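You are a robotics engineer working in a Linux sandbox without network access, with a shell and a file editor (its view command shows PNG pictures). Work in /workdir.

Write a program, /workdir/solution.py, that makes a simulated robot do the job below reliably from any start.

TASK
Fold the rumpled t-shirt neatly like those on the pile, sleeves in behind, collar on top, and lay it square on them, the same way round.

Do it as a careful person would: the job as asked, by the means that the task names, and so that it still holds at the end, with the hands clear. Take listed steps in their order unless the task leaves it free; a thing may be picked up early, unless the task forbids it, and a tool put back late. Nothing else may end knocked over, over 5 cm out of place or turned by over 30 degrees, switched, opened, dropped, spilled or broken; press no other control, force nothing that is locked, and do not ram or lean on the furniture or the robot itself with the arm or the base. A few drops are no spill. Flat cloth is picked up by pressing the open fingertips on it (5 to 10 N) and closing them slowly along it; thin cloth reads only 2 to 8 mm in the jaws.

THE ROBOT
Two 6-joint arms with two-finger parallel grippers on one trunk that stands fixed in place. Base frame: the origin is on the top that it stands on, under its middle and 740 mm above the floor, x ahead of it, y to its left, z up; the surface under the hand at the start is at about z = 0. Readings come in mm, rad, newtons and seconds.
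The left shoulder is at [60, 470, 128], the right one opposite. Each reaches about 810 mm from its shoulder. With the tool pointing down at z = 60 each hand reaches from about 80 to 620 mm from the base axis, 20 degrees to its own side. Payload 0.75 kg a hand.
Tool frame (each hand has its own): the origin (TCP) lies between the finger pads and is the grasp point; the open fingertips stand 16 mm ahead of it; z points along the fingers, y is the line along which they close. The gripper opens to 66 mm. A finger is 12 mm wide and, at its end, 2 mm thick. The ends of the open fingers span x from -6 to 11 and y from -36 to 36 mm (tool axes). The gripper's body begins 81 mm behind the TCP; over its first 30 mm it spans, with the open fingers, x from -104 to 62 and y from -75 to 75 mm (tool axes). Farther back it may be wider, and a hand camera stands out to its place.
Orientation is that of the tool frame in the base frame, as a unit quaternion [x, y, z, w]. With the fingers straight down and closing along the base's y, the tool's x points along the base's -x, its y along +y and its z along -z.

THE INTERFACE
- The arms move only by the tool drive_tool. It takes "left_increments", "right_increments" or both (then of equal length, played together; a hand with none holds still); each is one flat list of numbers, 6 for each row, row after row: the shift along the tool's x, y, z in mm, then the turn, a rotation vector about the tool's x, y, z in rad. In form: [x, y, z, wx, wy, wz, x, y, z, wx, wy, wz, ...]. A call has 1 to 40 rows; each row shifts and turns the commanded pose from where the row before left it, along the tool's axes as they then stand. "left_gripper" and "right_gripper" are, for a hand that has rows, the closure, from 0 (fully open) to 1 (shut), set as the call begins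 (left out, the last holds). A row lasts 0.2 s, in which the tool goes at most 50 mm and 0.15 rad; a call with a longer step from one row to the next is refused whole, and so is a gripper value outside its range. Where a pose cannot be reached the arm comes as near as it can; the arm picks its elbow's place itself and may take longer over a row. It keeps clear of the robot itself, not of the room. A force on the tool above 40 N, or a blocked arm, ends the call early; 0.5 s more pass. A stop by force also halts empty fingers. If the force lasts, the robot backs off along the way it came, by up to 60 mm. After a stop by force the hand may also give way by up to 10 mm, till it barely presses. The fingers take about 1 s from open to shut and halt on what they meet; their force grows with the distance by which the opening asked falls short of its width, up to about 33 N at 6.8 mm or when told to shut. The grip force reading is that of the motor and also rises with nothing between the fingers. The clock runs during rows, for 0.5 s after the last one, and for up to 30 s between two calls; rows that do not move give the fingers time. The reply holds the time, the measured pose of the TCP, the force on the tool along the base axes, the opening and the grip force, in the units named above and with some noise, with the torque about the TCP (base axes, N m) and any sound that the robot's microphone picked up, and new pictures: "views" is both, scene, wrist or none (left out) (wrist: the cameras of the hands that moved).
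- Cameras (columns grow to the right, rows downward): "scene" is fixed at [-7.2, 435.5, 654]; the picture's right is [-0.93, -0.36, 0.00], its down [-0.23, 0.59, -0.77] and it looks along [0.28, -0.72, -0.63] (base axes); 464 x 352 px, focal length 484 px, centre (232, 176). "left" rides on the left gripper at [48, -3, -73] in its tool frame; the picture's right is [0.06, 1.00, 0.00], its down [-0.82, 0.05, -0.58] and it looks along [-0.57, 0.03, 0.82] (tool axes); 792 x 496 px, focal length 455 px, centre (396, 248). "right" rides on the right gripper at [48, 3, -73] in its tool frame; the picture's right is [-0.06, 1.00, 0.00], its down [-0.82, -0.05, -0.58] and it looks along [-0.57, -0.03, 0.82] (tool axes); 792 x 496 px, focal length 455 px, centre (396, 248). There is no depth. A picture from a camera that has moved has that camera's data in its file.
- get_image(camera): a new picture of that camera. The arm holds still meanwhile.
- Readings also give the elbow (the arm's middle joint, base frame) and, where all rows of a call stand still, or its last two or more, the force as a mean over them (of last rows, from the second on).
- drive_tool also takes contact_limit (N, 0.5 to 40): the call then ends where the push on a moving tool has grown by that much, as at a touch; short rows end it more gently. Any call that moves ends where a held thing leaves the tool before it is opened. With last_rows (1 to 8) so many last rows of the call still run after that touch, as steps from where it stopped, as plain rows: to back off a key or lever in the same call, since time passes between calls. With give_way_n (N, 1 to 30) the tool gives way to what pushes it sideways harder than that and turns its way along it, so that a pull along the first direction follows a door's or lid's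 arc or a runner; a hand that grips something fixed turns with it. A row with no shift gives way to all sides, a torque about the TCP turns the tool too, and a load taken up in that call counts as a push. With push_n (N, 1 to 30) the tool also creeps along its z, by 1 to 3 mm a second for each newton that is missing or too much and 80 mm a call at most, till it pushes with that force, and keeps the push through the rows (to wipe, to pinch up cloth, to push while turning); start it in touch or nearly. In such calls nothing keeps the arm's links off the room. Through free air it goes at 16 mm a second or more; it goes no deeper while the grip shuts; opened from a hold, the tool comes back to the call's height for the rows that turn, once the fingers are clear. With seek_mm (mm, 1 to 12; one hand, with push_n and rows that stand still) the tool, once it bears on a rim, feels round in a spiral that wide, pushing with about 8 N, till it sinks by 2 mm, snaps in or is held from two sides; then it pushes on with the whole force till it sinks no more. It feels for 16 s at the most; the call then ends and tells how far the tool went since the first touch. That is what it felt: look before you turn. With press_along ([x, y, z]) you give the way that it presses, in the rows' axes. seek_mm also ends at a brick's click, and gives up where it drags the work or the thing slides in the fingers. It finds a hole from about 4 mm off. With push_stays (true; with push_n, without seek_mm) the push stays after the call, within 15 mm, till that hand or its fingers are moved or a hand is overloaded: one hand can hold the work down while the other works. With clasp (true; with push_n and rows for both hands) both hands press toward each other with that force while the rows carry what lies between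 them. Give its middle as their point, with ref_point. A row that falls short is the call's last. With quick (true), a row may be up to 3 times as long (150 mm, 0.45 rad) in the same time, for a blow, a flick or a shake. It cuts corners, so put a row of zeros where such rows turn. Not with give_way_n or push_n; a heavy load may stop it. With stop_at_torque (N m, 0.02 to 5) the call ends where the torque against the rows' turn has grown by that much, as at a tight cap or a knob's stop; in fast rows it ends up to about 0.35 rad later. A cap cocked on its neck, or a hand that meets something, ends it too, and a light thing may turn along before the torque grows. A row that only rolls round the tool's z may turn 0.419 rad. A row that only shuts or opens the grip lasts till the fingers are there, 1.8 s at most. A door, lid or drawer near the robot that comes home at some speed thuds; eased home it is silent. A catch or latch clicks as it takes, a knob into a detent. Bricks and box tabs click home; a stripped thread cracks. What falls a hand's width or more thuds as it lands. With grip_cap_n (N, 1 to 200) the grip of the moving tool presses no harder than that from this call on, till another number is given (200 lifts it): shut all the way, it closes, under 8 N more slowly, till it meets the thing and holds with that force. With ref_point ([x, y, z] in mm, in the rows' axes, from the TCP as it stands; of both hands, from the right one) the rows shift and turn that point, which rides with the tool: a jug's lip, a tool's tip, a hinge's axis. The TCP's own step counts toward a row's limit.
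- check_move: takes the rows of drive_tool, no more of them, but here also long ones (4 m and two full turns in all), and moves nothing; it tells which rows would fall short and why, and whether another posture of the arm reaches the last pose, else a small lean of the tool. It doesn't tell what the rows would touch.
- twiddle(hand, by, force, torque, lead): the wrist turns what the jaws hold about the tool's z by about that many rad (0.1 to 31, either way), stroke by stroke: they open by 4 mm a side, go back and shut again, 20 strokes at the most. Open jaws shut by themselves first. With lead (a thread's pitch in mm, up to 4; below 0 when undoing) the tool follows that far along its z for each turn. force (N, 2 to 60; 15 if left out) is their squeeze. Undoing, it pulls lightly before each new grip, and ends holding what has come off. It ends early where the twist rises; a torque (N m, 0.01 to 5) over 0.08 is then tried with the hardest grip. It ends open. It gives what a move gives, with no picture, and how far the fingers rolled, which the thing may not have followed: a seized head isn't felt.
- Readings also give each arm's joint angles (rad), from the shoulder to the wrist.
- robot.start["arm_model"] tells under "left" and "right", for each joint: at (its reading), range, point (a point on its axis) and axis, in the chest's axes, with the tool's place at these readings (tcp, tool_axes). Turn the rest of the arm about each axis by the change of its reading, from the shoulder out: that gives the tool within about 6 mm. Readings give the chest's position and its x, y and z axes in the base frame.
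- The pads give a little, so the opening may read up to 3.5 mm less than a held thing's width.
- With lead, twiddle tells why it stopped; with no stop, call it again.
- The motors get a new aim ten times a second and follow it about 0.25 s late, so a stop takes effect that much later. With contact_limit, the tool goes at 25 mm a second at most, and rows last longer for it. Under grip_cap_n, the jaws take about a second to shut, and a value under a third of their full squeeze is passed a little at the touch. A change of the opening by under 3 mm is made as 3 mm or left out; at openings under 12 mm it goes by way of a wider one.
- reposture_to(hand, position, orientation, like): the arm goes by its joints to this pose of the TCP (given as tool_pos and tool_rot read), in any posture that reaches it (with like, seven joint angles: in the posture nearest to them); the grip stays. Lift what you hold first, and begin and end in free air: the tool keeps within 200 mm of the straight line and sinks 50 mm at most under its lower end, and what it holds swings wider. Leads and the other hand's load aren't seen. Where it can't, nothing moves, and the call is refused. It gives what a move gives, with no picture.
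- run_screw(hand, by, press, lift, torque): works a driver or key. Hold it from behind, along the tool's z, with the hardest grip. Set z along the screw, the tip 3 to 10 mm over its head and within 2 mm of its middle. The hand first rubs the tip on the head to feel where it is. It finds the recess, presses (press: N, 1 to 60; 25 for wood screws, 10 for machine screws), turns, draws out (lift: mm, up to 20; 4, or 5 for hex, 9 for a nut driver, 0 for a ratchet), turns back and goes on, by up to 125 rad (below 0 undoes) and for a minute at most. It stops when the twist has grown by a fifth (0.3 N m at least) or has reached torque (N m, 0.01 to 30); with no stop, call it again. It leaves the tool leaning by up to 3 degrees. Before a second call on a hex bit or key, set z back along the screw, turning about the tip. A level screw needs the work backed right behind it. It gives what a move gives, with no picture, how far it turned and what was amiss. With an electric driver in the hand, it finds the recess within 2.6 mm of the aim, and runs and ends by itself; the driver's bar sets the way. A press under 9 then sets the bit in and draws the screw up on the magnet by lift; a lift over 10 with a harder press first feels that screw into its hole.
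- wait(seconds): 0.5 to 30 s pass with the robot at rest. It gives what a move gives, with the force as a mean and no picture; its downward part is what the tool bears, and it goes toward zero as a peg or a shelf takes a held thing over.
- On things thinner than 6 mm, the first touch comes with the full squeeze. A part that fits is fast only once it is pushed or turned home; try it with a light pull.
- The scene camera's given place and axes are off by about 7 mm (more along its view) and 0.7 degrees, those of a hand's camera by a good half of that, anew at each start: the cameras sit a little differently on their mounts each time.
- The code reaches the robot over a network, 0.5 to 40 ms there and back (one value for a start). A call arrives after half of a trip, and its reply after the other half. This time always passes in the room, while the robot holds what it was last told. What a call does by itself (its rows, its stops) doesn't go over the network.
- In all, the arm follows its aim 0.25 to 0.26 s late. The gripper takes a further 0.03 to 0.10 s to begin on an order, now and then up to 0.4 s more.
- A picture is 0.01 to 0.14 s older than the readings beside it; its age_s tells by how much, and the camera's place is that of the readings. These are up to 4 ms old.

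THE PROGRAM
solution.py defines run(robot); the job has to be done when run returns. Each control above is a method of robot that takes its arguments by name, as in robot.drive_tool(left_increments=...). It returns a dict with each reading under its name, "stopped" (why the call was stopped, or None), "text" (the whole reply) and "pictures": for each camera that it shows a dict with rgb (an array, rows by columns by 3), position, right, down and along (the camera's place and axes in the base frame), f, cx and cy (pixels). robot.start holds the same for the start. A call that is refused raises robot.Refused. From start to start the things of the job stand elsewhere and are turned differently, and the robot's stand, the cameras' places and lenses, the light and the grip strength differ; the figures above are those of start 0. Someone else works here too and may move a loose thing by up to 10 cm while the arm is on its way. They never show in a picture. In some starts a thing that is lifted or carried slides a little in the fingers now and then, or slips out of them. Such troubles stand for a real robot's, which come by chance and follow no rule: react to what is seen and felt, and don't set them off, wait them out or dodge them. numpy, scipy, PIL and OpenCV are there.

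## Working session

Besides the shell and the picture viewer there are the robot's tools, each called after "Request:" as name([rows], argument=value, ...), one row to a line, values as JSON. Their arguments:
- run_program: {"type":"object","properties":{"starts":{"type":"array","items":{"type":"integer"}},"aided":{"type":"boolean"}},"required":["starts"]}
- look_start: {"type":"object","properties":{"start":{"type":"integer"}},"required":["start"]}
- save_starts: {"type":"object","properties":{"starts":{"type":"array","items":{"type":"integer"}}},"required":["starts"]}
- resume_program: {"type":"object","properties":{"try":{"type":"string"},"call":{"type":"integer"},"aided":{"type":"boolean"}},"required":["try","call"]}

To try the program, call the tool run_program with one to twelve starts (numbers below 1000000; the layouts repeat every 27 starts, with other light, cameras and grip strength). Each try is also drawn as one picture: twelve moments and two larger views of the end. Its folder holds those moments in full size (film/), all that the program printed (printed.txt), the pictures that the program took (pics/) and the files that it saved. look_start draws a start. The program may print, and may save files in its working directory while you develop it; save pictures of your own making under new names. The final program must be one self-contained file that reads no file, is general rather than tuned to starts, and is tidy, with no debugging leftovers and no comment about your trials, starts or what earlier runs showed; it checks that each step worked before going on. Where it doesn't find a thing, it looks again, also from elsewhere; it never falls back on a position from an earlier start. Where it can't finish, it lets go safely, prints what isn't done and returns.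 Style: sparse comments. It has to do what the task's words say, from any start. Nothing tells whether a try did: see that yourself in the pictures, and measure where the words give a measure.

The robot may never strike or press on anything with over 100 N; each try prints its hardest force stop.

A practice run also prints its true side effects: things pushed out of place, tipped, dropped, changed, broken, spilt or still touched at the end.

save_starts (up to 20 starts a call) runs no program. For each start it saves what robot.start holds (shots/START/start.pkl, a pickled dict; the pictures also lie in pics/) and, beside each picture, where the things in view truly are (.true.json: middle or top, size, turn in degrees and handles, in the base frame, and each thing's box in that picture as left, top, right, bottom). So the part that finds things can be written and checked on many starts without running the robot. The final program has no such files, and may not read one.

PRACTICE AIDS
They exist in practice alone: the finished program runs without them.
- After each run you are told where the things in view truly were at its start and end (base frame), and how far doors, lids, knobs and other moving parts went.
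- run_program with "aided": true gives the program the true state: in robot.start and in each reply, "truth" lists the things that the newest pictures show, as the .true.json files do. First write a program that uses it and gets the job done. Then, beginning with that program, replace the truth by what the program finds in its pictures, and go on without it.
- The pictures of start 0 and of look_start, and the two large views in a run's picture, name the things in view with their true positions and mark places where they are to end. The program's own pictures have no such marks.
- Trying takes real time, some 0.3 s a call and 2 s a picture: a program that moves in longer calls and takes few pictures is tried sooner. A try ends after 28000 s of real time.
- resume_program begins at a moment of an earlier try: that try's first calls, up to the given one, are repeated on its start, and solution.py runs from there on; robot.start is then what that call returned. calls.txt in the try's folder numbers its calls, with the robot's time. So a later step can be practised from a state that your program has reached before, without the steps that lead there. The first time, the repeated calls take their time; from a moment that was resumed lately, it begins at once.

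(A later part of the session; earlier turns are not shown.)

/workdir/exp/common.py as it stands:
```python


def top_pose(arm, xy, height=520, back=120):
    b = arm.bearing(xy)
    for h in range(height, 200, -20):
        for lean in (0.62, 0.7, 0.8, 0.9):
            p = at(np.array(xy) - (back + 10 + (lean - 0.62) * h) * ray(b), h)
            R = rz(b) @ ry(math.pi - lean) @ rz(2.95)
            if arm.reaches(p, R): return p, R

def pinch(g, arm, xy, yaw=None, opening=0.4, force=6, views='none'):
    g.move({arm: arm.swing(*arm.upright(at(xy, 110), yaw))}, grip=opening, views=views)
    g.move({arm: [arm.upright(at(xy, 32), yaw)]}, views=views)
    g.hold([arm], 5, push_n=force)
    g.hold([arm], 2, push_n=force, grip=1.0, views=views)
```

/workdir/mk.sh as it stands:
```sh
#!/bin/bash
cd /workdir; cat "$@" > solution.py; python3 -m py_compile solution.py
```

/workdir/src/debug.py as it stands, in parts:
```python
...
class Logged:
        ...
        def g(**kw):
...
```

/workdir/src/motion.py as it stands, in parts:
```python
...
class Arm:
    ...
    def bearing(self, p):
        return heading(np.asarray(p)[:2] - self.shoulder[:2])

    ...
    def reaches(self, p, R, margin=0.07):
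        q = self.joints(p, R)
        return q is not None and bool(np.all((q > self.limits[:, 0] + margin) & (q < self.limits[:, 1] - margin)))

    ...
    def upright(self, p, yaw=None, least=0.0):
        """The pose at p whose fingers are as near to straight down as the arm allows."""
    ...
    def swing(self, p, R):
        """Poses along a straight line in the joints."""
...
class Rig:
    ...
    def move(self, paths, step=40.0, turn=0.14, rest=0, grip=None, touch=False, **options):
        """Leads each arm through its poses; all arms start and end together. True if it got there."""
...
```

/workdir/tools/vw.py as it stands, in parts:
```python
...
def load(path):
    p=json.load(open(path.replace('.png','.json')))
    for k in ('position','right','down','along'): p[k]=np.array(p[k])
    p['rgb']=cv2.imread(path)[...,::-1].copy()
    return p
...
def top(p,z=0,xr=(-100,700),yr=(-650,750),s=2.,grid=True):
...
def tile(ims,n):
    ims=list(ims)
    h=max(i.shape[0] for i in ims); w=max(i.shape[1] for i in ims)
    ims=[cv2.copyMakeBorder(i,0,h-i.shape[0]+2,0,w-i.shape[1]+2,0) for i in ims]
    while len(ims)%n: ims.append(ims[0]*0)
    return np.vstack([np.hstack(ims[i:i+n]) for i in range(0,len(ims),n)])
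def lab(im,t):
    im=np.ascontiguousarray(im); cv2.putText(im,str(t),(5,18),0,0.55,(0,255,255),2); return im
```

Request:
run_program(starts=[7,12,8,25], aided=true)

```text
start 7: the program ran to its end; ended at 22 s after 8 calls; force stops 0; side effects: class tee is still touched; picture: runs/006_start7/film.png
truly, at the start (base frame, mm): orange t-shirt middle [254.0, 144.0, 26.0], its own corners (two of the hem, then the upper outer ends) [[272.0, 139.0, 1.0], [235.0, 194.0, 1.0], [212.0, 229.0, 5.0], [324.0, 74.0, 1.0]], the middle of its top edge [248.0, 259.0, 1.0], 24% lying open; folded orange t-shirt middle [122.0, -178.0, 31.0], turned -83.0 degrees; folded orange t-shirt middle [135.0, -180.0, 10.0], turned -85.0 degrees
truly, at the end (base frame, mm): orange t-shirt middle [329.0, 300.0, 22.0], its own corners (two of the hem, then the upper outer ends) [[391.0, 240.0, 7.0], [271.0, 93.0, 4.0], [315.0, 164.0, 1.0], [368.0, 469.0, 45.0]], the middle of its top edge [403.0, 326.0, 8.0], 31% lying open
Sat Dec 26 18:47:57 2026
   truth [[272, 139, 1], [235, 194, 1], [212, 229, 5], [324, 74, 1]] neck [248.0, 259.0, 1.0] open 0.24 top 73.0 
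#1 t2.1 (2s) n8 R[331, -330, 328] w65.9 Fz5.9  
#2 t4.8 (2s) n10 L[320, 82, 109] w40.0 Fz-0.2  
#3 t5.7 (4s) n2 L[323, 77, 37] w40.0 Fz3.0  
#4 t7.2 (18s) n5 L[323, 77, 21] w40.0 Fz5.1  
#5 t12.9 (70s) n2 L[324, 76, 19] w6.7 Fz8.3  
#6 t16.4 (32s) n15 L[358, 86, 568] w6.4 Fz-3.0  
#7 t17.1 (6s) n1 L[358, 87, 568] w6.4 Fz-5.8 R[330, -330, 327] w65.9 Fz1.5  
   truth [[420, 43, 293], [303, 36, 135], [356, 132, 130], [374, 72, 566]] neck [402.0, 63.0, 343.0] open 0.12 top 598.0 
#8 t22.0 (33s) n21 L[359, 468, 64] w6.3 Fz4.5 R[229, -190, 519] w65.9 Fz-12.2  
   truth [[391, 240, 7], [271, 93, 4], [315, 164, 1], [368, 469, 45]] neck [403.0, 326.0, 8.0] open 0.31 top 69.0 
Sat Dec 26 18:50:44 2026

start 12: the program ran to its end; ended at 22 s after 8 calls; force stops 0; side effects: class tee is still touched; picture: runs/006_start12/film.png
truly, at the start (base frame, mm): orange t-shirt middle [173.0, 64.0, 26.0], its own corners (two of the hem, then the upper outer ends) [[187.0, 51.0, 1.0], [178.0, 118.0, 1.0], [172.0, 159.0, 5.0], [205.0, -29.0, 1.0]], the middle of its top edge [218.0, 170.0, 1.0], 24% lying open; folded orange t-shirt middle [210.0, -279.0, 31.0], turned -101.0 degrees; folded orange t-shirt middle [219.0, -293.0, 10.0], turned -103.0 degrees
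truly, at the end (base frame, mm): orange t-shirt middle [334.0, 297.0, 21.0], its own corners (two of the hem, then the upper outer ends) [[405.0, 211.0, 14.0], [269.0, 78.0, 2.0], [302.0, 183.0, 1.0], [384.0, 461.0, 37.0]], the middle of its top edge [407.0, 312.0, 28.0], 33% lying open
Sat Dec 26 18:47:57 2026
   truth [[187, 51, 1], [178, 118, 1], [172, 159, 5], [205, -29, 1]] neck [218.0, 170.0, 1.0] open 0.24 top 73.0 
#1 t2.3 (2s) n9 R[330, -331, 330] w66.1 Fz5.0  
#2 t4.8 (2s) n10 L[206, -21, 112] w39.9 Fz-1.2  
#3 t5.8 (4s) n2 L[206, -24, 38] w39.9 Fz2.9  
#4 t7.3 (19s) n5 L[207, -26, 22] w39.9 Fz3.6  
#5 t13.0 (53s) n2 L[207, -26, 17] w6.3 Fz8.1  
#6 t16.5 (29s) n15 L[358, 88, 569] w5.2 Fz14.2  
#7 t17.2 (7s) n1 L[359, 89, 570] w5.2 Fz7.5 R[329, -332, 328] w66.1 Fz1.2  
   truth [[392, 7, 308], [293, 42, 145], [386, 115, 139], [371, 67, 579]] neck [426.0, 46.0, 362.0] open 0.12 top 607.0 
#8 t22.0 (36s) n21 L[355, 469, 65] w4.9 Fz4.9 R[229, -198, 522] w66.1 Fz-11.1  
   truth [[405, 211, 14], [269, 78, 2], [302, 183, 1], [384, 461, 37]] neck [407.0, 312.0, 28.0] open 0.33 top 71.0 
Sat Dec 26 18:50:31 2026

start 8: the program ran to its end; ended at 18 s after 8 calls; force stops 0; side effects: class tee is still touched; picture: runs/006_start8/film.png
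truly, at the start (base frame, mm): orange t-shirt middle [265.0, 38.0, 26.0], its own corners (two of the hem, then the upper outer ends) [[284.0, 34.0, 1.0], [242.0, 86.0, 1.0], [216.0, 119.0, 5.0], [340.0, -26.0, 1.0]], the middle of its top edge [250.0, 152.0, 1.0], 24% lying open; folded orange t-shirt middle [308.0, -294.0, 31.0], turned -119.0 degrees; folded orange t-shirt middle [312.0, -301.0, 10.0], turned -121.0 degrees
truly, at the end (base frame, mm): orange t-shirt middle [326.0, 310.0, 21.0], its own corners (two of the hem, then the upper outer ends) [[408.0, 245.0, 2.0], [294.0, 92.0, 2.0], [296.0, 196.0, 1.0], [369.0, 472.0, 33.0]], the middle of its top edge [384.0, 378.0, 17.0], 34% lying open
Sat Dec 26 18:47:58 2026
   truth [[284, 34, 1], [242, 86, 1], [216, 119, 5], [340, -26, 1]] neck [250.0, 152.0, 1.0] open 0.24 top 73.0 
#1 t2.5 (2s) n10 R[331, -332, 331] w65.9 Fz4.8  
#2 t5.4 (3s) n11 L[338, -18, 111] w40.1 Fz-3.0  
#3 t6.4 (3s) n2 L[339, -22, 36] w40.1 Fz3.5  
#4 t7.9 (18s) n5 L[339, -24, 22] w40.1 Fz3.7  
#5 t9.7 (30s) n2 L[339, -24, 19] w5.1 Fz10.7  
#6 t13.0 (36s) n14 L[358, 83, 565] w4.9 Fz-2.1  
#7 t13.7 (7s) n1 L[358, 83, 566] w4.9 Fz-2.8 R[330, -334, 329] w65.9 Fz1.8  
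   truth [[442, 80, 297], [362, -4, 137], [323, 124, 130], [384, 64, 561]] neck [411.0, 95.0, 344.0] open 0.12 top 593.0 
#8 t18.5 (37s) n21 L[357, 471, 62] w4.9 Fz3.7 R[229, -197, 522] w65.9 Fz-13.0  
   truth [[408, 245, 2], [294, 92, 2], [296, 196, 1], [369, 472, 33]] neck [384.0, 378.0, 17.0] open 0.34 top 66.0 
Sat Dec 26 18:50:14 2026

start 25: the program ran to its end; ended at 18 s after 8 calls; force stops 0; side effects: class tee is still touched; picture: runs/006_start25/film.png
truly, at the start (base frame, mm): orange t-shirt middle [170.0, 86.0, 26.0], its own corners (two of the hem, then the upper outer ends) [[187.0, 78.0, 1.0], [155.0, 137.0, 1.0], [135.0, 174.0, 5.0], [233.0, 9.0, 1.0]], the middle of its top edge [174.0, 201.0, 1.0], 24% lying open; folded orange t-shirt middle [175.0, -212.0, 31.0], turned -70.0 degrees; folded orange t-shirt middle [188.0, -214.0, 10.0], turned -72.0 degrees
truly, at the end (base frame, mm): orange t-shirt middle [325.0, 293.0, 26.0], its own corners (two of the hem, then the upper outer ends) [[372.0, 233.0, 10.0], [262.0, 104.0, 2.0], [307.0, 164.0, 1.0], [369.0, 466.0, 49.0]], the middle of its top edge [362.0, 309.0, 24.0], 27% lying open
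Sat Dec 26 18:47:57 2026
   truth [[187, 78, 1], [155, 137, 1], [135, 174, 5], [233, 9, 1]] neck [174.0, 201.0, 1.0] open 0.24 top 73.0 
#1 t2.1 (2s) n8 R[331, -329, 327] w66.0 Fz5.5  
#2 t5.1 (2s) n12 L[232, 17, 110] w40.0 Fz-1.8  
#3 t6.0 (4s) n2 L[233, 11, 34] w40.0 Fz3.3  
#4 t7.5 (18s) n5 L[233, 11, 18] w40.0 Fz5.9  
#5 t9.2 (18s) n2 L[235, 11, 17] w6.5 Fz12.1  
#6 t12.7 (31s) n15 L[361, 88, 566] w6.1 Fz0.8  
#7 t13.4 (6s) n1 L[361, 88, 566] w6.1 Fz-0.3 R[330, -329, 326] w66.0 Fz2.0  
   truth [[412, 41, 307], [275, 60, 148], [361, 142, 132], [368, 76, 576]] neck [384.0, 71.0, 342.0] open 0.11 top 600.0 
#8 t18.2 (40s) n21 L[356, 467, 66] w6.1 Fz4.8 R[228, -190, 518] w66.0 Fz-11.1  
   truth [[372, 233, 10], [262, 104, 2], [307, 164, 1], [369, 466, 49]] neck [362.0, 309.0, 24.0] open 0.27 top 74.0 
Sat Dec 26 18:49:59 2026
```

```bash
cd /workdir; cat > tools/show.py <<'E'
import sys,re; sys.path.insert(0,'/workdir/tools')
from vw import *
runs=sorted(glob.glob(f'/workdir/runs/{sys.argv[1]}*'),key=lambda r:[int(x) for x in re.findall(r'\d+',r)]); n=int(sys.argv[2]); w=int(sys.argv[3])
fs=[]
for run in runs:
  for pat in sys.argv[4:]:
    sl=slice(None)
    if '@' in pat:
        pat,s=pat.split('@'); sl=slice(*[int(x) if x else None for x in s.split(':')])
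    fs+=sorted(glob.glob(f'{run}/{pat}' if '.' in pat else f'{run}/pics/{pat}.png'))[sl]
ims=[]
for f in fs:
    im=cv2.imread(f); ims.append(lab(cv2.resize(im,(w,im.shape[0]*w//im.shape[1]),interpolation=cv2.INTER_AREA if w<im.shape[1] else cv2.INTER_CUBIC),re.search(r'start(\d+)',f).group(1)+' '+os.path.basename(f)[:-4]))
cv2.imwrite('/workdir/view/a.png',tile(ims,n)); print(len(ims))
E
ls runs/006_start7/pics/*.png; python3 tools/show.py 006 3 600 '*_right@1:' '*_scene@-1:'
```

```text
runs/006_start7/pics/000_left.png
runs/006_start7/pics/000_right.png
runs/006_start7/pics/000_scene.png
runs/006_start7/pics/009_left.png
runs/006_start7/pics/009_right.png
runs/006_start7/pics/009_scene.png
runs/006_start7/pics/010_left.png
runs/006_start7/pics/010_right.png
runs/006_start7/pics/010_scene.png
12
```

View /workdir/view/a.png

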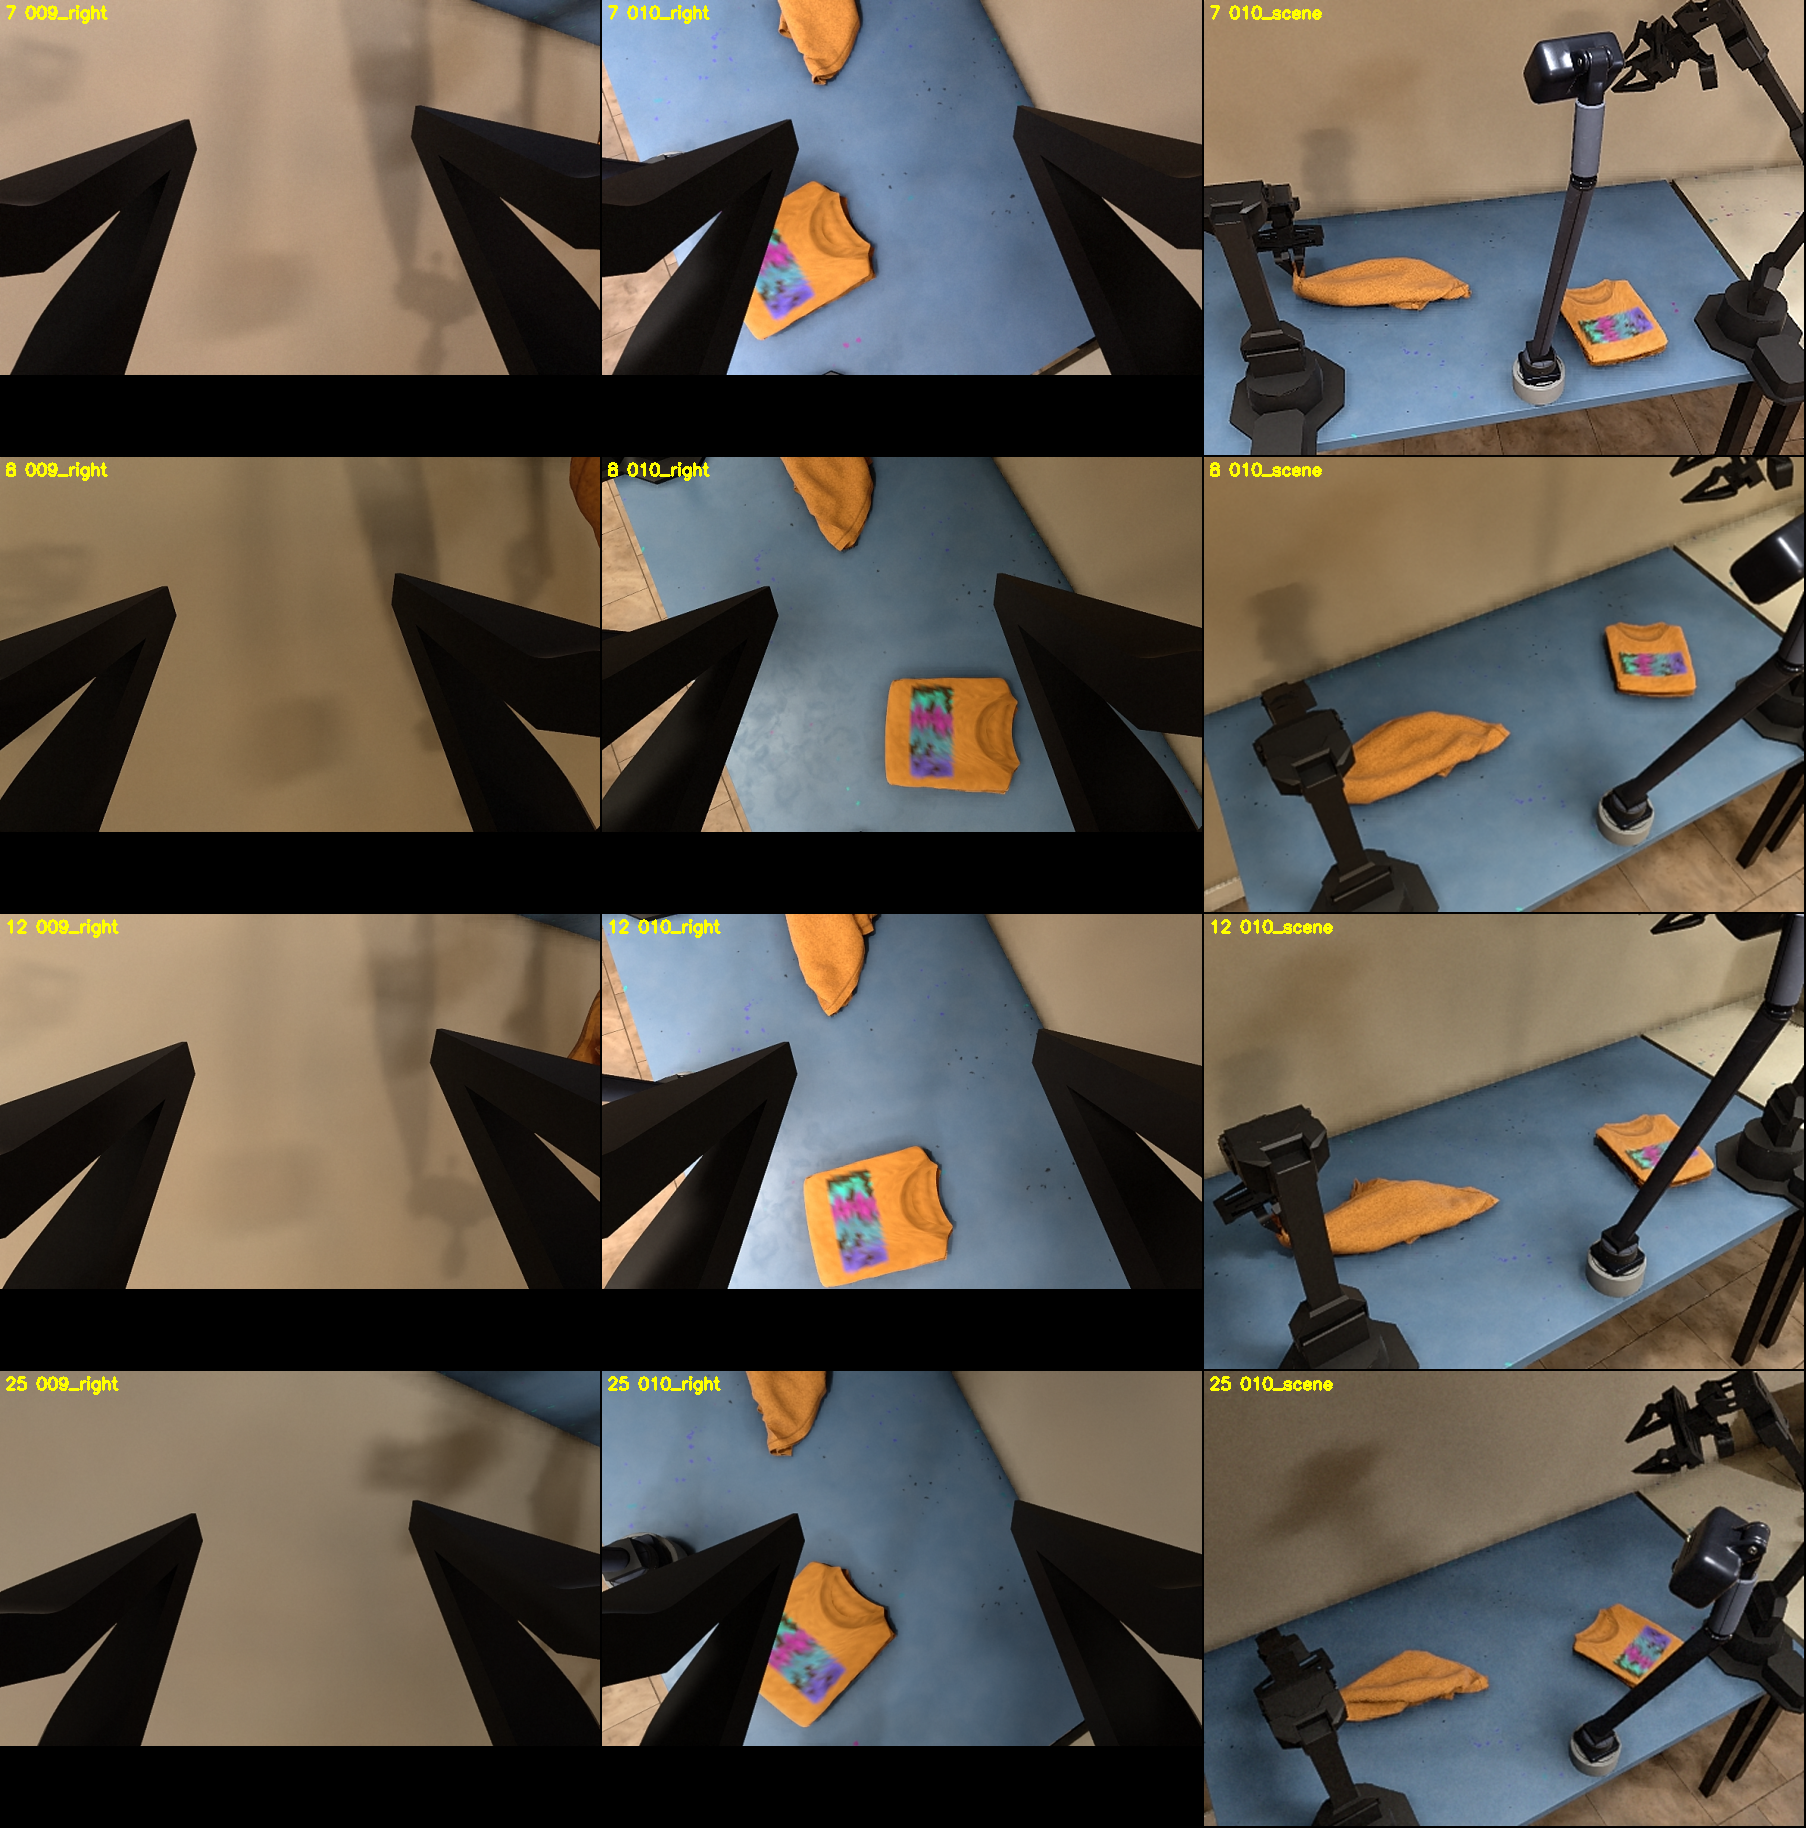

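```bash
cd /workdir; cat > exp/e3.py <<'E'

def run(robot):
    robot = Logged(robot); robot.verbose = False; g = Rig(robot); L, R = g.left, g.right
    log = []
    def shot(arm, pose):
        if pose is None or not arm.reaches(*pose): return
        g.move({arm: arm.swing(*pose)}, step=48, rest=2, views='wrist')
        r = dict(g.last); p = r.pop('pictures')[arm.name]
        log.append((arm.name, r, p))
    for arm, other, s in ((L, R, 1), (R, L, -1)):
        g.move({other: other.swing(*other.upright((350, -520 * s, 300)))})
        g.move({arm: arm.swing(*arm.upright((330, 330 * s, 300)))})
        for xy, h in (((330, 100 * s), 520), ((250, -100 * s), 520), ((400, 300 * s), 500), ((350, 0), 380), ((380, 200 * s), 300)):
            shot(arm, top_pose(arm, xy, h, 20))
        g.move({arm: arm.swing(*arm.upright((330, 250 * s, 330)))})
        for p, dy, lean in (((300, 200 * s, 280), 0, 0), ((300, 100 * s, 200), 0, 0), ((330, 30 * s, 140), 0, 0), ((330, 200 * s, 140), 1.5, 0), ((330, 200 * s, 140), -1.5, 0),
                            ((400, 300 * s, 140), 0, 0), ((220, 200 * s, 140), 0, 0), ((350, -100 * s, 140), 0, 0), ((300, 150 * s, 220), 0, -0.4), ((400, 100 * s, 200), 2.9, 0)):
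            shot(arm, arm.upright(p, arm.bearing(p) + dy, lean))
    _pickle.dump((robot.start, log), open('log.pkl', 'wb'))
E
./mk.sh src/motion.py src/debug.py exp/common.py exp/e3.py
```

```text
(no output)
```

Request:
run_program(starts=[0,1,2,3,4,5,6,7,8,9,10,11], aided=true)

```text
start 0: the program ran to its end; ended at 102 s after 36 calls; force stops 0; side effects: none; picture: runs/007_start0/film.png
truly, at the start (base frame, mm): orange t-shirt middle [238.0, -40.0, 26.0], its own corners (two of the hem, then the upper outer ends) [[253.0, -52.0, 1.0], [236.0, 13.0, 1.0], [225.0, 54.0, 5.0], [280.0, -130.0, 1.0]], the middle of its top edge [269.0, 70.0, 1.0], 24% lying open; folded orange t-shirt middle [175.0, -274.0, 31.0], turned -97.0 degrees; folded orange t-shirt middle [184.0, -289.0, 10.0], turned -100.0 degrees
truly, at the end (base frame, mm): orange t-shirt middle [238.0, -40.0, 26.0], its own corners (two of the hem, then the upper outer ends) [[253.0, -52.0, 1.0], [236.0, 13.0, 1.0], [225.0, 54.0, 5.0], [280.0, -130.0, 1.0]], the middle of its top edge [269.0, 70.0, 1.0], 24% lying open; folded orange t-shirt middle [175.0, -274.0, 31.0], turned -97.0 degrees; folded orange t-shirt middle [184.0, -289.0, 10.0], turned -100.0 degrees

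start 1: the program ran to its end; ended at 101 s after 36 calls; force stops 0; side effects: none; picture: runs/007_start1/film.png
truly, at the start (base frame, mm): orange t-shirt middle [255.0, 135.0, 26.0], its own corners (two of the hem, then the upper outer ends) [[274.0, 131.0, 1.0], [232.0, 183.0, 1.0], [205.0, 216.0, 5.0], [331.0, 72.0, 1.0]], the middle of its top edge [239.0, 249.0, 1.0], 24% lying open; folded orange t-shirt middle [188.0, -196.0, 31.0], turned -75.0 degrees; folded orange t-shirt middle [202.0, -195.0, 10.0], turned -78.0 degrees
truly, at the end (base frame, mm): orange t-shirt middle [255.0, 135.0, 26.0], its own corners (two of the hem, then the upper outer ends) [[274.0, 131.0, 1.0], [232.0, 183.0, 1.0], [205.0, 216.0, 5.0], [331.0, 72.0, 1.0]], the middle of its top edge [239.0, 249.0, 1.0], 24% lying open; folded orange t-shirt middle [188.0, -196.0, 31.0], turned -75.0 degrees; folded orange t-shirt middle [202.0, -195.0, 10.0], turned -78.0 degrees

start 2: the program ran to its end; ended at 103 s after 36 calls; force stops 0; side effects: none; picture: runs/007_start2/film.png
truly, at the start (base frame, mm): orange t-shirt middle [234.0, 22.0, 26.0], its own corners (two of the hem, then the upper outer ends) [[249.0, 9.0, 1.0], [236.0, 75.0, 1.0], [228.0, 116.0, 5.0], [271.0, -69.0, 1.0]], the middle of its top edge [273.0, 130.0, 1.0], 24% lying open; folded orange t-shirt middle [249.0, -203.0, 31.0], turned -67.0 degrees; folded orange t-shirt middle [262.0, -207.0, 10.0], turned -69.0 degrees
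truly, at the end (base frame, mm): orange t-shirt middle [234.0, 22.0, 26.0], its own corners (two of the hem, then the upper outer ends) [[249.0, 9.0, 1.0], [236.0, 75.0, 1.0], [228.0, 116.0, 5.0], [271.0, -69.0, 1.0]], the middle of its top edge [273.0, 130.0, 1.0], 24% lying open; folded orange t-shirt middle [249.0, -203.0, 31.0], turned -67.0 degrees; folded orange t-shirt middle [262.0, -207.0, 10.0], turned -69.0 degrees

start 3: the program ran to its end; ended at 103 s after 36 calls; force stops 0; side effects: none; picture: runs/007_start3/film.png
truly, at the start (base frame, mm): orange t-shirt middle [169.0, 112.0, 26.0], its own corners (two of the hem, then the upper outer ends) [[187.0, 109.0, 1.0], [141.0, 158.0, 1.0], [112.0, 188.0, 5.0], [250.0, 55.0, 1.0]], the middle of its top edge [143.0, 224.0, 1.0], 24% lying open; folded orange t-shirt middle [217.0, -230.0, 31.0], turned -111.0 degrees; folded orange t-shirt middle [223.0, -238.0, 10.0], turned -114.0 degrees
truly, at the end (base frame, mm): orange t-shirt middle [169.0, 112.0, 26.0], its own corners (two of the hem, then the upper outer ends) [[187.0, 109.0, 1.0], [141.0, 158.0, 1.0], [112.0, 188.0, 5.0], [250.0, 55.0, 1.0]], the middle of its top edge [143.0, 224.0, 1.0], 24% lying open; folded orange t-shirt middle [217.0, -230.0, 31.0], turned -111.0 degrees; folded orange t-shirt middle [223.0, -238.0, 10.0], turned -114.0 degrees

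start 4: the program ran to its end; ended at 102 s after 36 calls; force stops 0; side effects: none; picture: runs/007_start4/film.png
truly, at the start (base frame, mm): orange t-shirt middle [295.0, 59.0, 26.0], its own corners (two of the hem, then the upper outer ends) [[313.0, 56.0, 1.0], [270.0, 107.0, 1.0], [243.0, 139.0, 5.0], [372.0, -2.0, 1.0]], the middle of its top edge [275.0, 173.0, 1.0], 24% lying open; folded orange t-shirt middle [215.0, -231.0, 31.0], turned -69.0 degrees; folded orange t-shirt middle [228.0, -233.0, 10.0], turned -72.0 degrees
truly, at the end (base frame, mm): orange t-shirt middle [295.0, 59.0, 26.0], its own corners (two of the hem, then the upper outer ends) [[313.0, 56.0, 1.0], [270.0, 107.0, 1.0], [243.0, 139.0, 5.0], [372.0, -2.0, 1.0]], the middle of its top edge [275.0, 173.0, 1.0], 24% lying open; folded orange t-shirt middle [215.0, -231.0, 31.0], turned -69.0 degrees; folded orange t-shirt middle [228.0, -233.0, 10.0], turned -72.0 degrees

start 5: the program ran to its end; ended at 103 s after 36 calls; force stops 0; side effects: none; picture: runs/007_start5/film.png
truly, at the start (base frame, mm): orange t-shirt middle [170.0, -52.0, 26.0], its own corners (two of the hem, then the upper outer ends) [[186.0, -62.0, 1.0], [164.0, 1.0, 1.0], [149.0, 41.0, 5.0], [221.0, -137.0, 1.0]], the middle of its top edge [192.0, 61.0, 1.0], 24% lying open; folded orange t-shirt middle [281.0, -337.0, 31.0], turned -88.0 degrees; folded orange t-shirt middle [292.0, -344.0, 10.0], turned -91.0 degrees
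truly, at the end (base frame, mm): orange t-shirt middle [170.0, -52.0, 26.0], its own corners (two of the hem, then the upper outer ends) [[186.0, -62.0, 1.0], [164.0, 1.0, 1.0], [149.0, 41.0, 5.0], [221.0, -137.0, 1.0]], the middle of its top edge [192.0, 61.0, 1.0], 24% lying open; folded orange t-shirt middle [281.0, -337.0, 31.0], turned -88.0 degrees; folded orange t-shirt middle [292.0, -344.0, 10.0], turned -91.0 degrees

start 6: the program ran to its end; ended at 101 s after 36 calls; force stops 0; side effects: none; picture: runs/007_start6/film.png
truly, at the start (base frame, mm): orange t-shirt middle [178.0, 59.0, 26.0], its own corners (two of the hem, then the upper outer ends) [[195.0, 51.0, 1.0], [166.0, 112.0, 1.0], [148.0, 149.0, 5.0], [237.0, -20.0, 1.0]], the middle of its top edge [188.0, 174.0, 1.0], 24% lying open; folded orange t-shirt middle [234.0, -166.0, 31.0], turned -61.0 degrees; folded orange t-shirt middle [246.0, -171.0, 10.0], turned -63.0 degrees
truly, at the end (base frame, mm): orange t-shirt middle [178.0, 59.0, 26.0], its own corners (two of the hem, then the upper outer ends) [[195.0, 51.0, 1.0], [166.0, 112.0, 1.0], [148.0, 149.0, 5.0], [237.0, -20.0, 1.0]], the middle of its top edge [188.0, 174.0, 1.0], 24% lying open; folded orange t-shirt middle [234.0, -166.0, 31.0], turned -61.0 degrees; folded orange t-shirt middle [246.0, -171.0, 10.0], turned -63.0 degrees

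start 7: the program ran to its end; ended at 100 s after 36 calls; force stops 0; side effects: none; picture: runs/007_start7/film.png
truly, at the start (base frame, mm): orange t-shirt middle [254.0, 144.0, 26.0], its own corners (two of the hem, then the upper outer ends) [[272.0, 139.0, 1.0], [235.0, 194.0, 1.0], [212.0, 229.0, 5.0], [324.0, 74.0, 1.0]], the middle of its top edge [248.0, 259.0, 1.0], 24% lying open; folded orange t-shirt middle [122.0, -178.0, 31.0], turned -83.0 degrees; folded orange t-shirt middle [135.0, -180.0, 10.0], turned -85.0 degrees
truly, at the end (base frame, mm): orange t-shirt middle [254.0, 144.0, 26.0], its own corners (two of the hem, then the upper outer ends) [[272.0, 139.0, 1.0], [235.0, 194.0, 1.0], [212.0, 229.0, 5.0], [324.0, 74.0, 1.0]], the middle of its top edge [248.0, 259.0, 1.0], 24% lying open; folded orange t-shirt middle [122.0, -178.0, 31.0], turned -83.0 degrees; folded orange t-shirt middle [135.0, -180.0, 10.0], turned -85.0 degrees

start 8: the program ran to its end; ended at 103 s after 36 calls; force stops 0; side effects: none; picture: runs/007_start8/film.png
truly, at the start (base frame, mm): orange t-shirt middle [265.0, 38.0, 26.0], its own corners (two of the hem, then the upper outer ends) [[284.0, 34.0, 1.0], [242.0, 86.0, 1.0], [216.0, 119.0, 5.0], [340.0, -26.0, 1.0]], the middle of its top edge [250.0, 152.0, 1.0], 24% lying open; folded orange t-shirt middle [308.0, -294.0, 31.0], turned -119.0 degrees; folded orange t-shirt middle [312.0, -301.0, 10.0], turned -121.0 degrees
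truly, at the end (base frame, mm): orange t-shirt middle [265.0, 38.0, 26.0], its own corners (two of the hem, then the upper outer ends) [[284.0, 34.0, 1.0], [242.0, 86.0, 1.0], [216.0, 119.0, 5.0], [340.0, -26.0, 1.0]], the middle of its top edge [250.0, 152.0, 1.0], 24% lying open; folded orange t-shirt middle [308.0, -294.0, 31.0], turned -119.0 degrees; folded orange t-shirt middle [312.0, -301.0, 10.0], turned -121.0 degrees

start 9: the program ran to its end; ended at 103 s after 36 calls; force stops 0; side effects: none; picture: runs/007_start9/film.png
truly, at the start (base frame, mm): orange t-shirt middle [248.0, -20.0, 26.0], its own corners (two of the hem, then the upper outer ends) [[265.0, -29.0, 1.0], [239.0, 33.0, 1.0], [222.0, 72.0, 5.0], [303.0, -102.0, 1.0]], the middle of its top edge [264.0, 94.0, 1.0], 24% lying open; folded orange t-shirt middle [144.0, -256.0, 31.0], turned -93.0 degrees
truly, at the end (base frame, mm): orange t-shirt middle [248.0, -20.0, 26.0], its own corners (two of the hem, then the upper outer ends) [[265.0, -29.0, 1.0], [239.0, 33.0, 1.0], [222.0, 72.0, 5.0], [303.0, -102.0, 1.0]], the middle of its top edge [264.0, 94.0, 1.0], 24% lying open; folded orange t-shirt middle [144.0, -256.0, 31.0], turned -93.0 degrees; folded orange t-shirt middle [154.0, -267.0, 10.0], turned -96.0 degrees

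start 10: the program ran to its end; ended at 104 s after 36 calls; force stops 0; side effects: none; picture: runs/007_start10/film.png
truly, at the start (base frame, mm): orange t-shirt middle [263.0, 116.0, 26.0], its own corners (two of the hem, then the upper outer ends) [[280.0, 109.0, 1.0], [248.0, 167.0, 1.0], [227.0, 204.0, 5.0], [327.0, 40.0, 1.0]], the middle of its top edge [266.0, 231.0, 1.0], 24% lying open; folded orange t-shirt middle [270.0, -272.0, 31.0], turned -71.0 degrees; folded orange t-shirt middle [283.0, -273.0, 10.0], turned -74.0 degrees
truly, at the end (base frame, mm): orange t-shirt middle [263.0, 116.0, 26.0], its own corners (two of the hem, then the upper outer ends) [[280.0, 109.0, 1.0], [248.0, 167.0, 1.0], [227.0, 204.0, 5.0], [327.0, 40.0, 1.0]], the middle of its top edge [266.0, 231.0, 1.0], 24% lying open; folded orange t-shirt middle [270.0, -272.0, 31.0], turned -71.0 degrees; folded orange t-shirt middle [283.0, -273.0, 10.0], turned -74.0 degrees

start 11: the program ran to its end; ended at 102 s after 36 calls; force stops 0; side effects: none; picture: runs/007_start11/film.png
truly, at the start (base frame, mm): orange t-shirt middle [241.0, -20.0, 26.0], its own corners (two of the hem, then the upper outer ends) [[255.0, -32.0, 1.0], [244.0, 34.0, 1.0], [237.0, 75.0, 5.0], [276.0, -112.0, 1.0]], the middle of its top edge [283.0, 88.0, 1.0], 24% lying open; folded orange t-shirt middle [295.0, -307.0, 31.0], turned -81.0 degrees
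truly, at the end (base frame, mm): orange t-shirt middle [241.0, -20.0, 26.0], its own corners (two of the hem, then the upper outer ends) [[255.0, -32.0, 1.0], [244.0, 34.0, 1.0], [237.0, 75.0, 5.0], [276.0, -112.0, 1.0]], the middle of its top edge [283.0, 88.0, 1.0], 24% lying open; folded orange t-shirt middle [295.0, -307.0, 31.0], turned -81.0 degrees; folded orange t-shirt middle [309.0, -307.0, 10.0], turned -83.0 degrees
```

```bash
cd /workdir; du -sh runs/007*; df -h . | tail -1; python3 tools/show.py 007_start3 6 316 '*_left@1:' '*_right@1:'
```

```text
58M	runs/007_start0
56M	runs/007_start1
56M	runs/007_start10
57M	runs/007_start11
55M	runs/007_start2
55M	runs/007_start3
56M	runs/007_start4
55M	runs/007_start5
55M	runs/007_start6
56M	runs/007_start7
58M	runs/007_start8
55M	runs/007_start9
/dev/vda        252G  2.2G   79G   3% /
30
```

View /workdir/view/a.png

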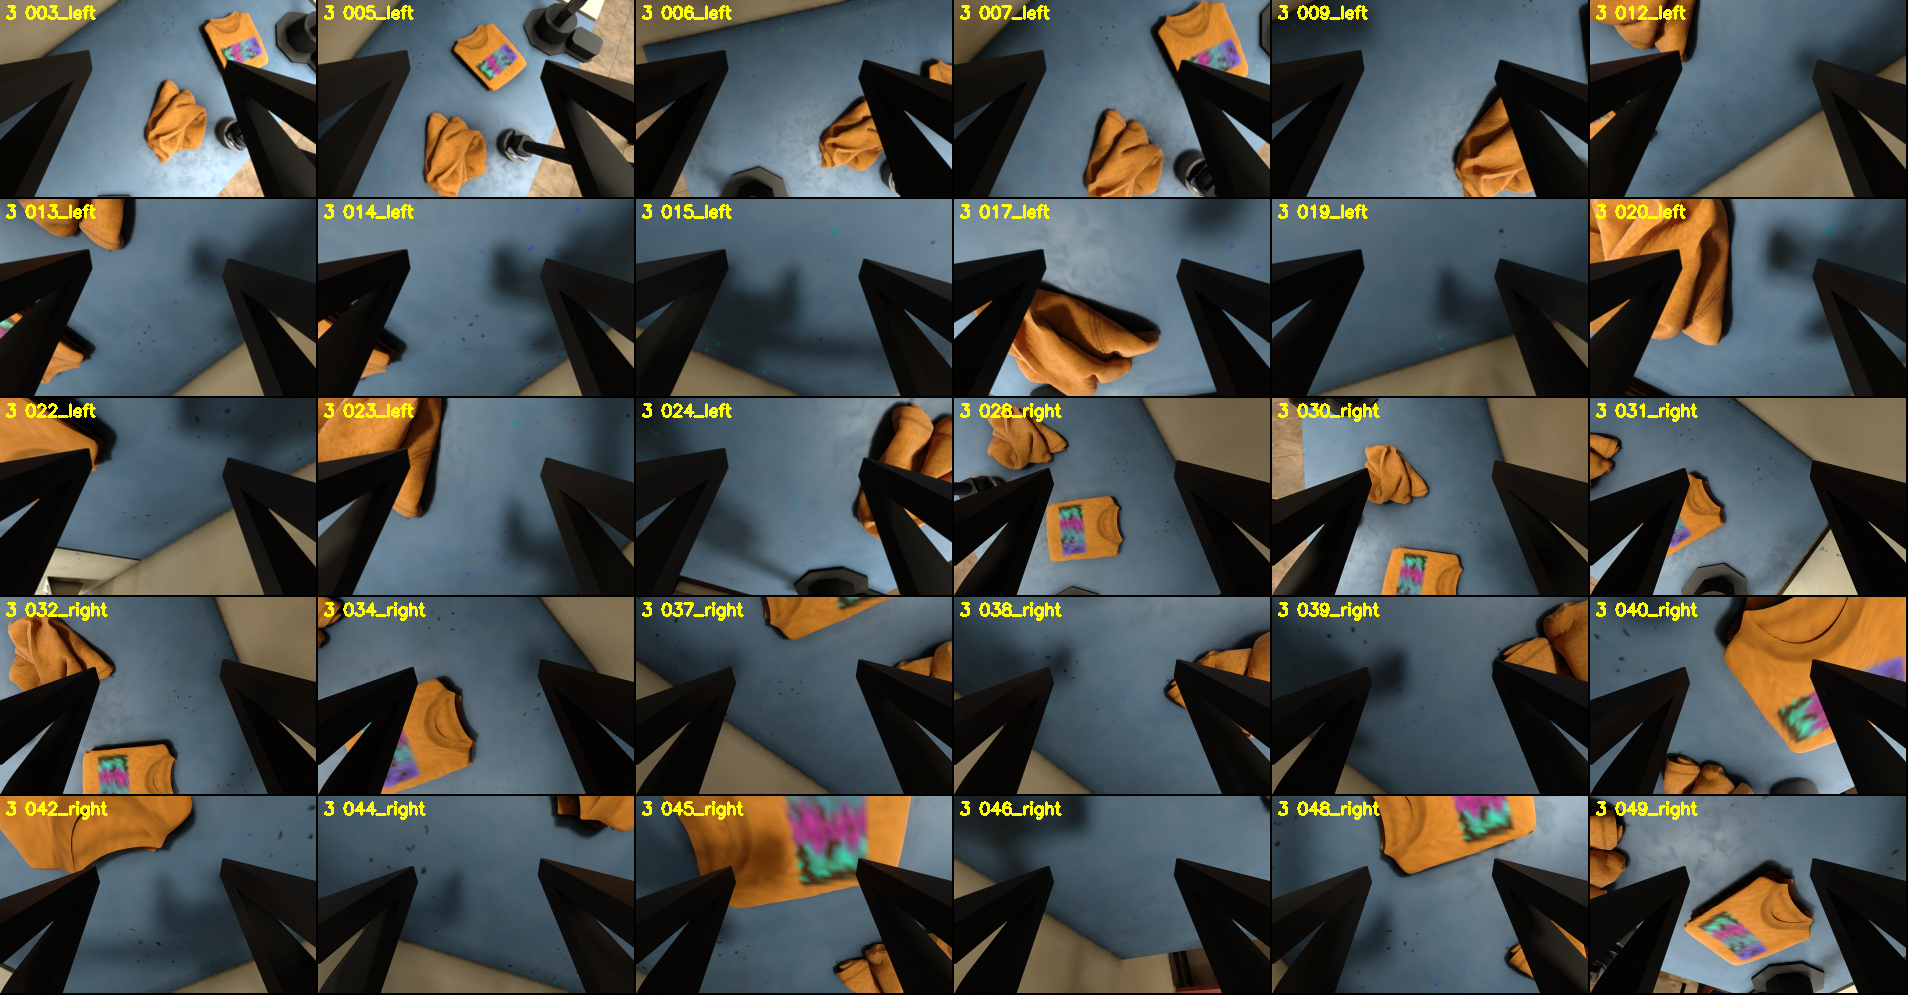

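```bash
cd /workdir; cat > tools/cal0.py <<'E'
import sys; sys.path.insert(0,'/workdir/tools')
from vw import *
def tablemask(rgb):
    f=cv2.GaussianBlur(rgb.astype('f4'),(0,0),1.5)
    m=((f[...,2]>f[...,0]*1.05)&(f.sum(2)>110)).astype('u1')
    m=cv2.morphologyEx(m,cv2.MORPH_CLOSE,np.ones((9,9),'u1'))
    return cv2.erode(m,np.ones((9,9),'u1'))
def hp(p,s=1.5):
    m=tablemask(p['rgb']); q=dict(p); q['rgb']=np.dstack([m*255]*3).astype('u1')
    kw=dict(s=s,grid=False,xr=(-50,650),yr=(-500,600))
    M=(top(q,**kw)[...,0]>250).astype('f4')
    q['rgb']=cv2.GaussianBlur(p['rgb'],(0,0),0.7)
    T=np.log(top(q,**kw).astype('f4')+8)
    b=lambda s: cv2.GaussianBlur(T*M[...,None],(0,0),s)/(cv2.GaussianBlur(M,(0,0),s)[...,None]+1e-4)
    return (b(1.)-b(6))*M[...,None]
if __name__=='__main__':
    st,log=pickle.load(open('runs/007_start3/log.pkl','rb'))
    ims=[lab(np.clip(128+900*hp(p),0,255).astype('u1'),i) for i,p in [(i,log[i][2]) for i in (0,3,6,15,18)]+[('s',st['pictures']['scene'])]]
    cv2.imwrite('view/a.png',tile(ims,2))
E
python3 tools/cal0.py
```

```text
(no output)
```

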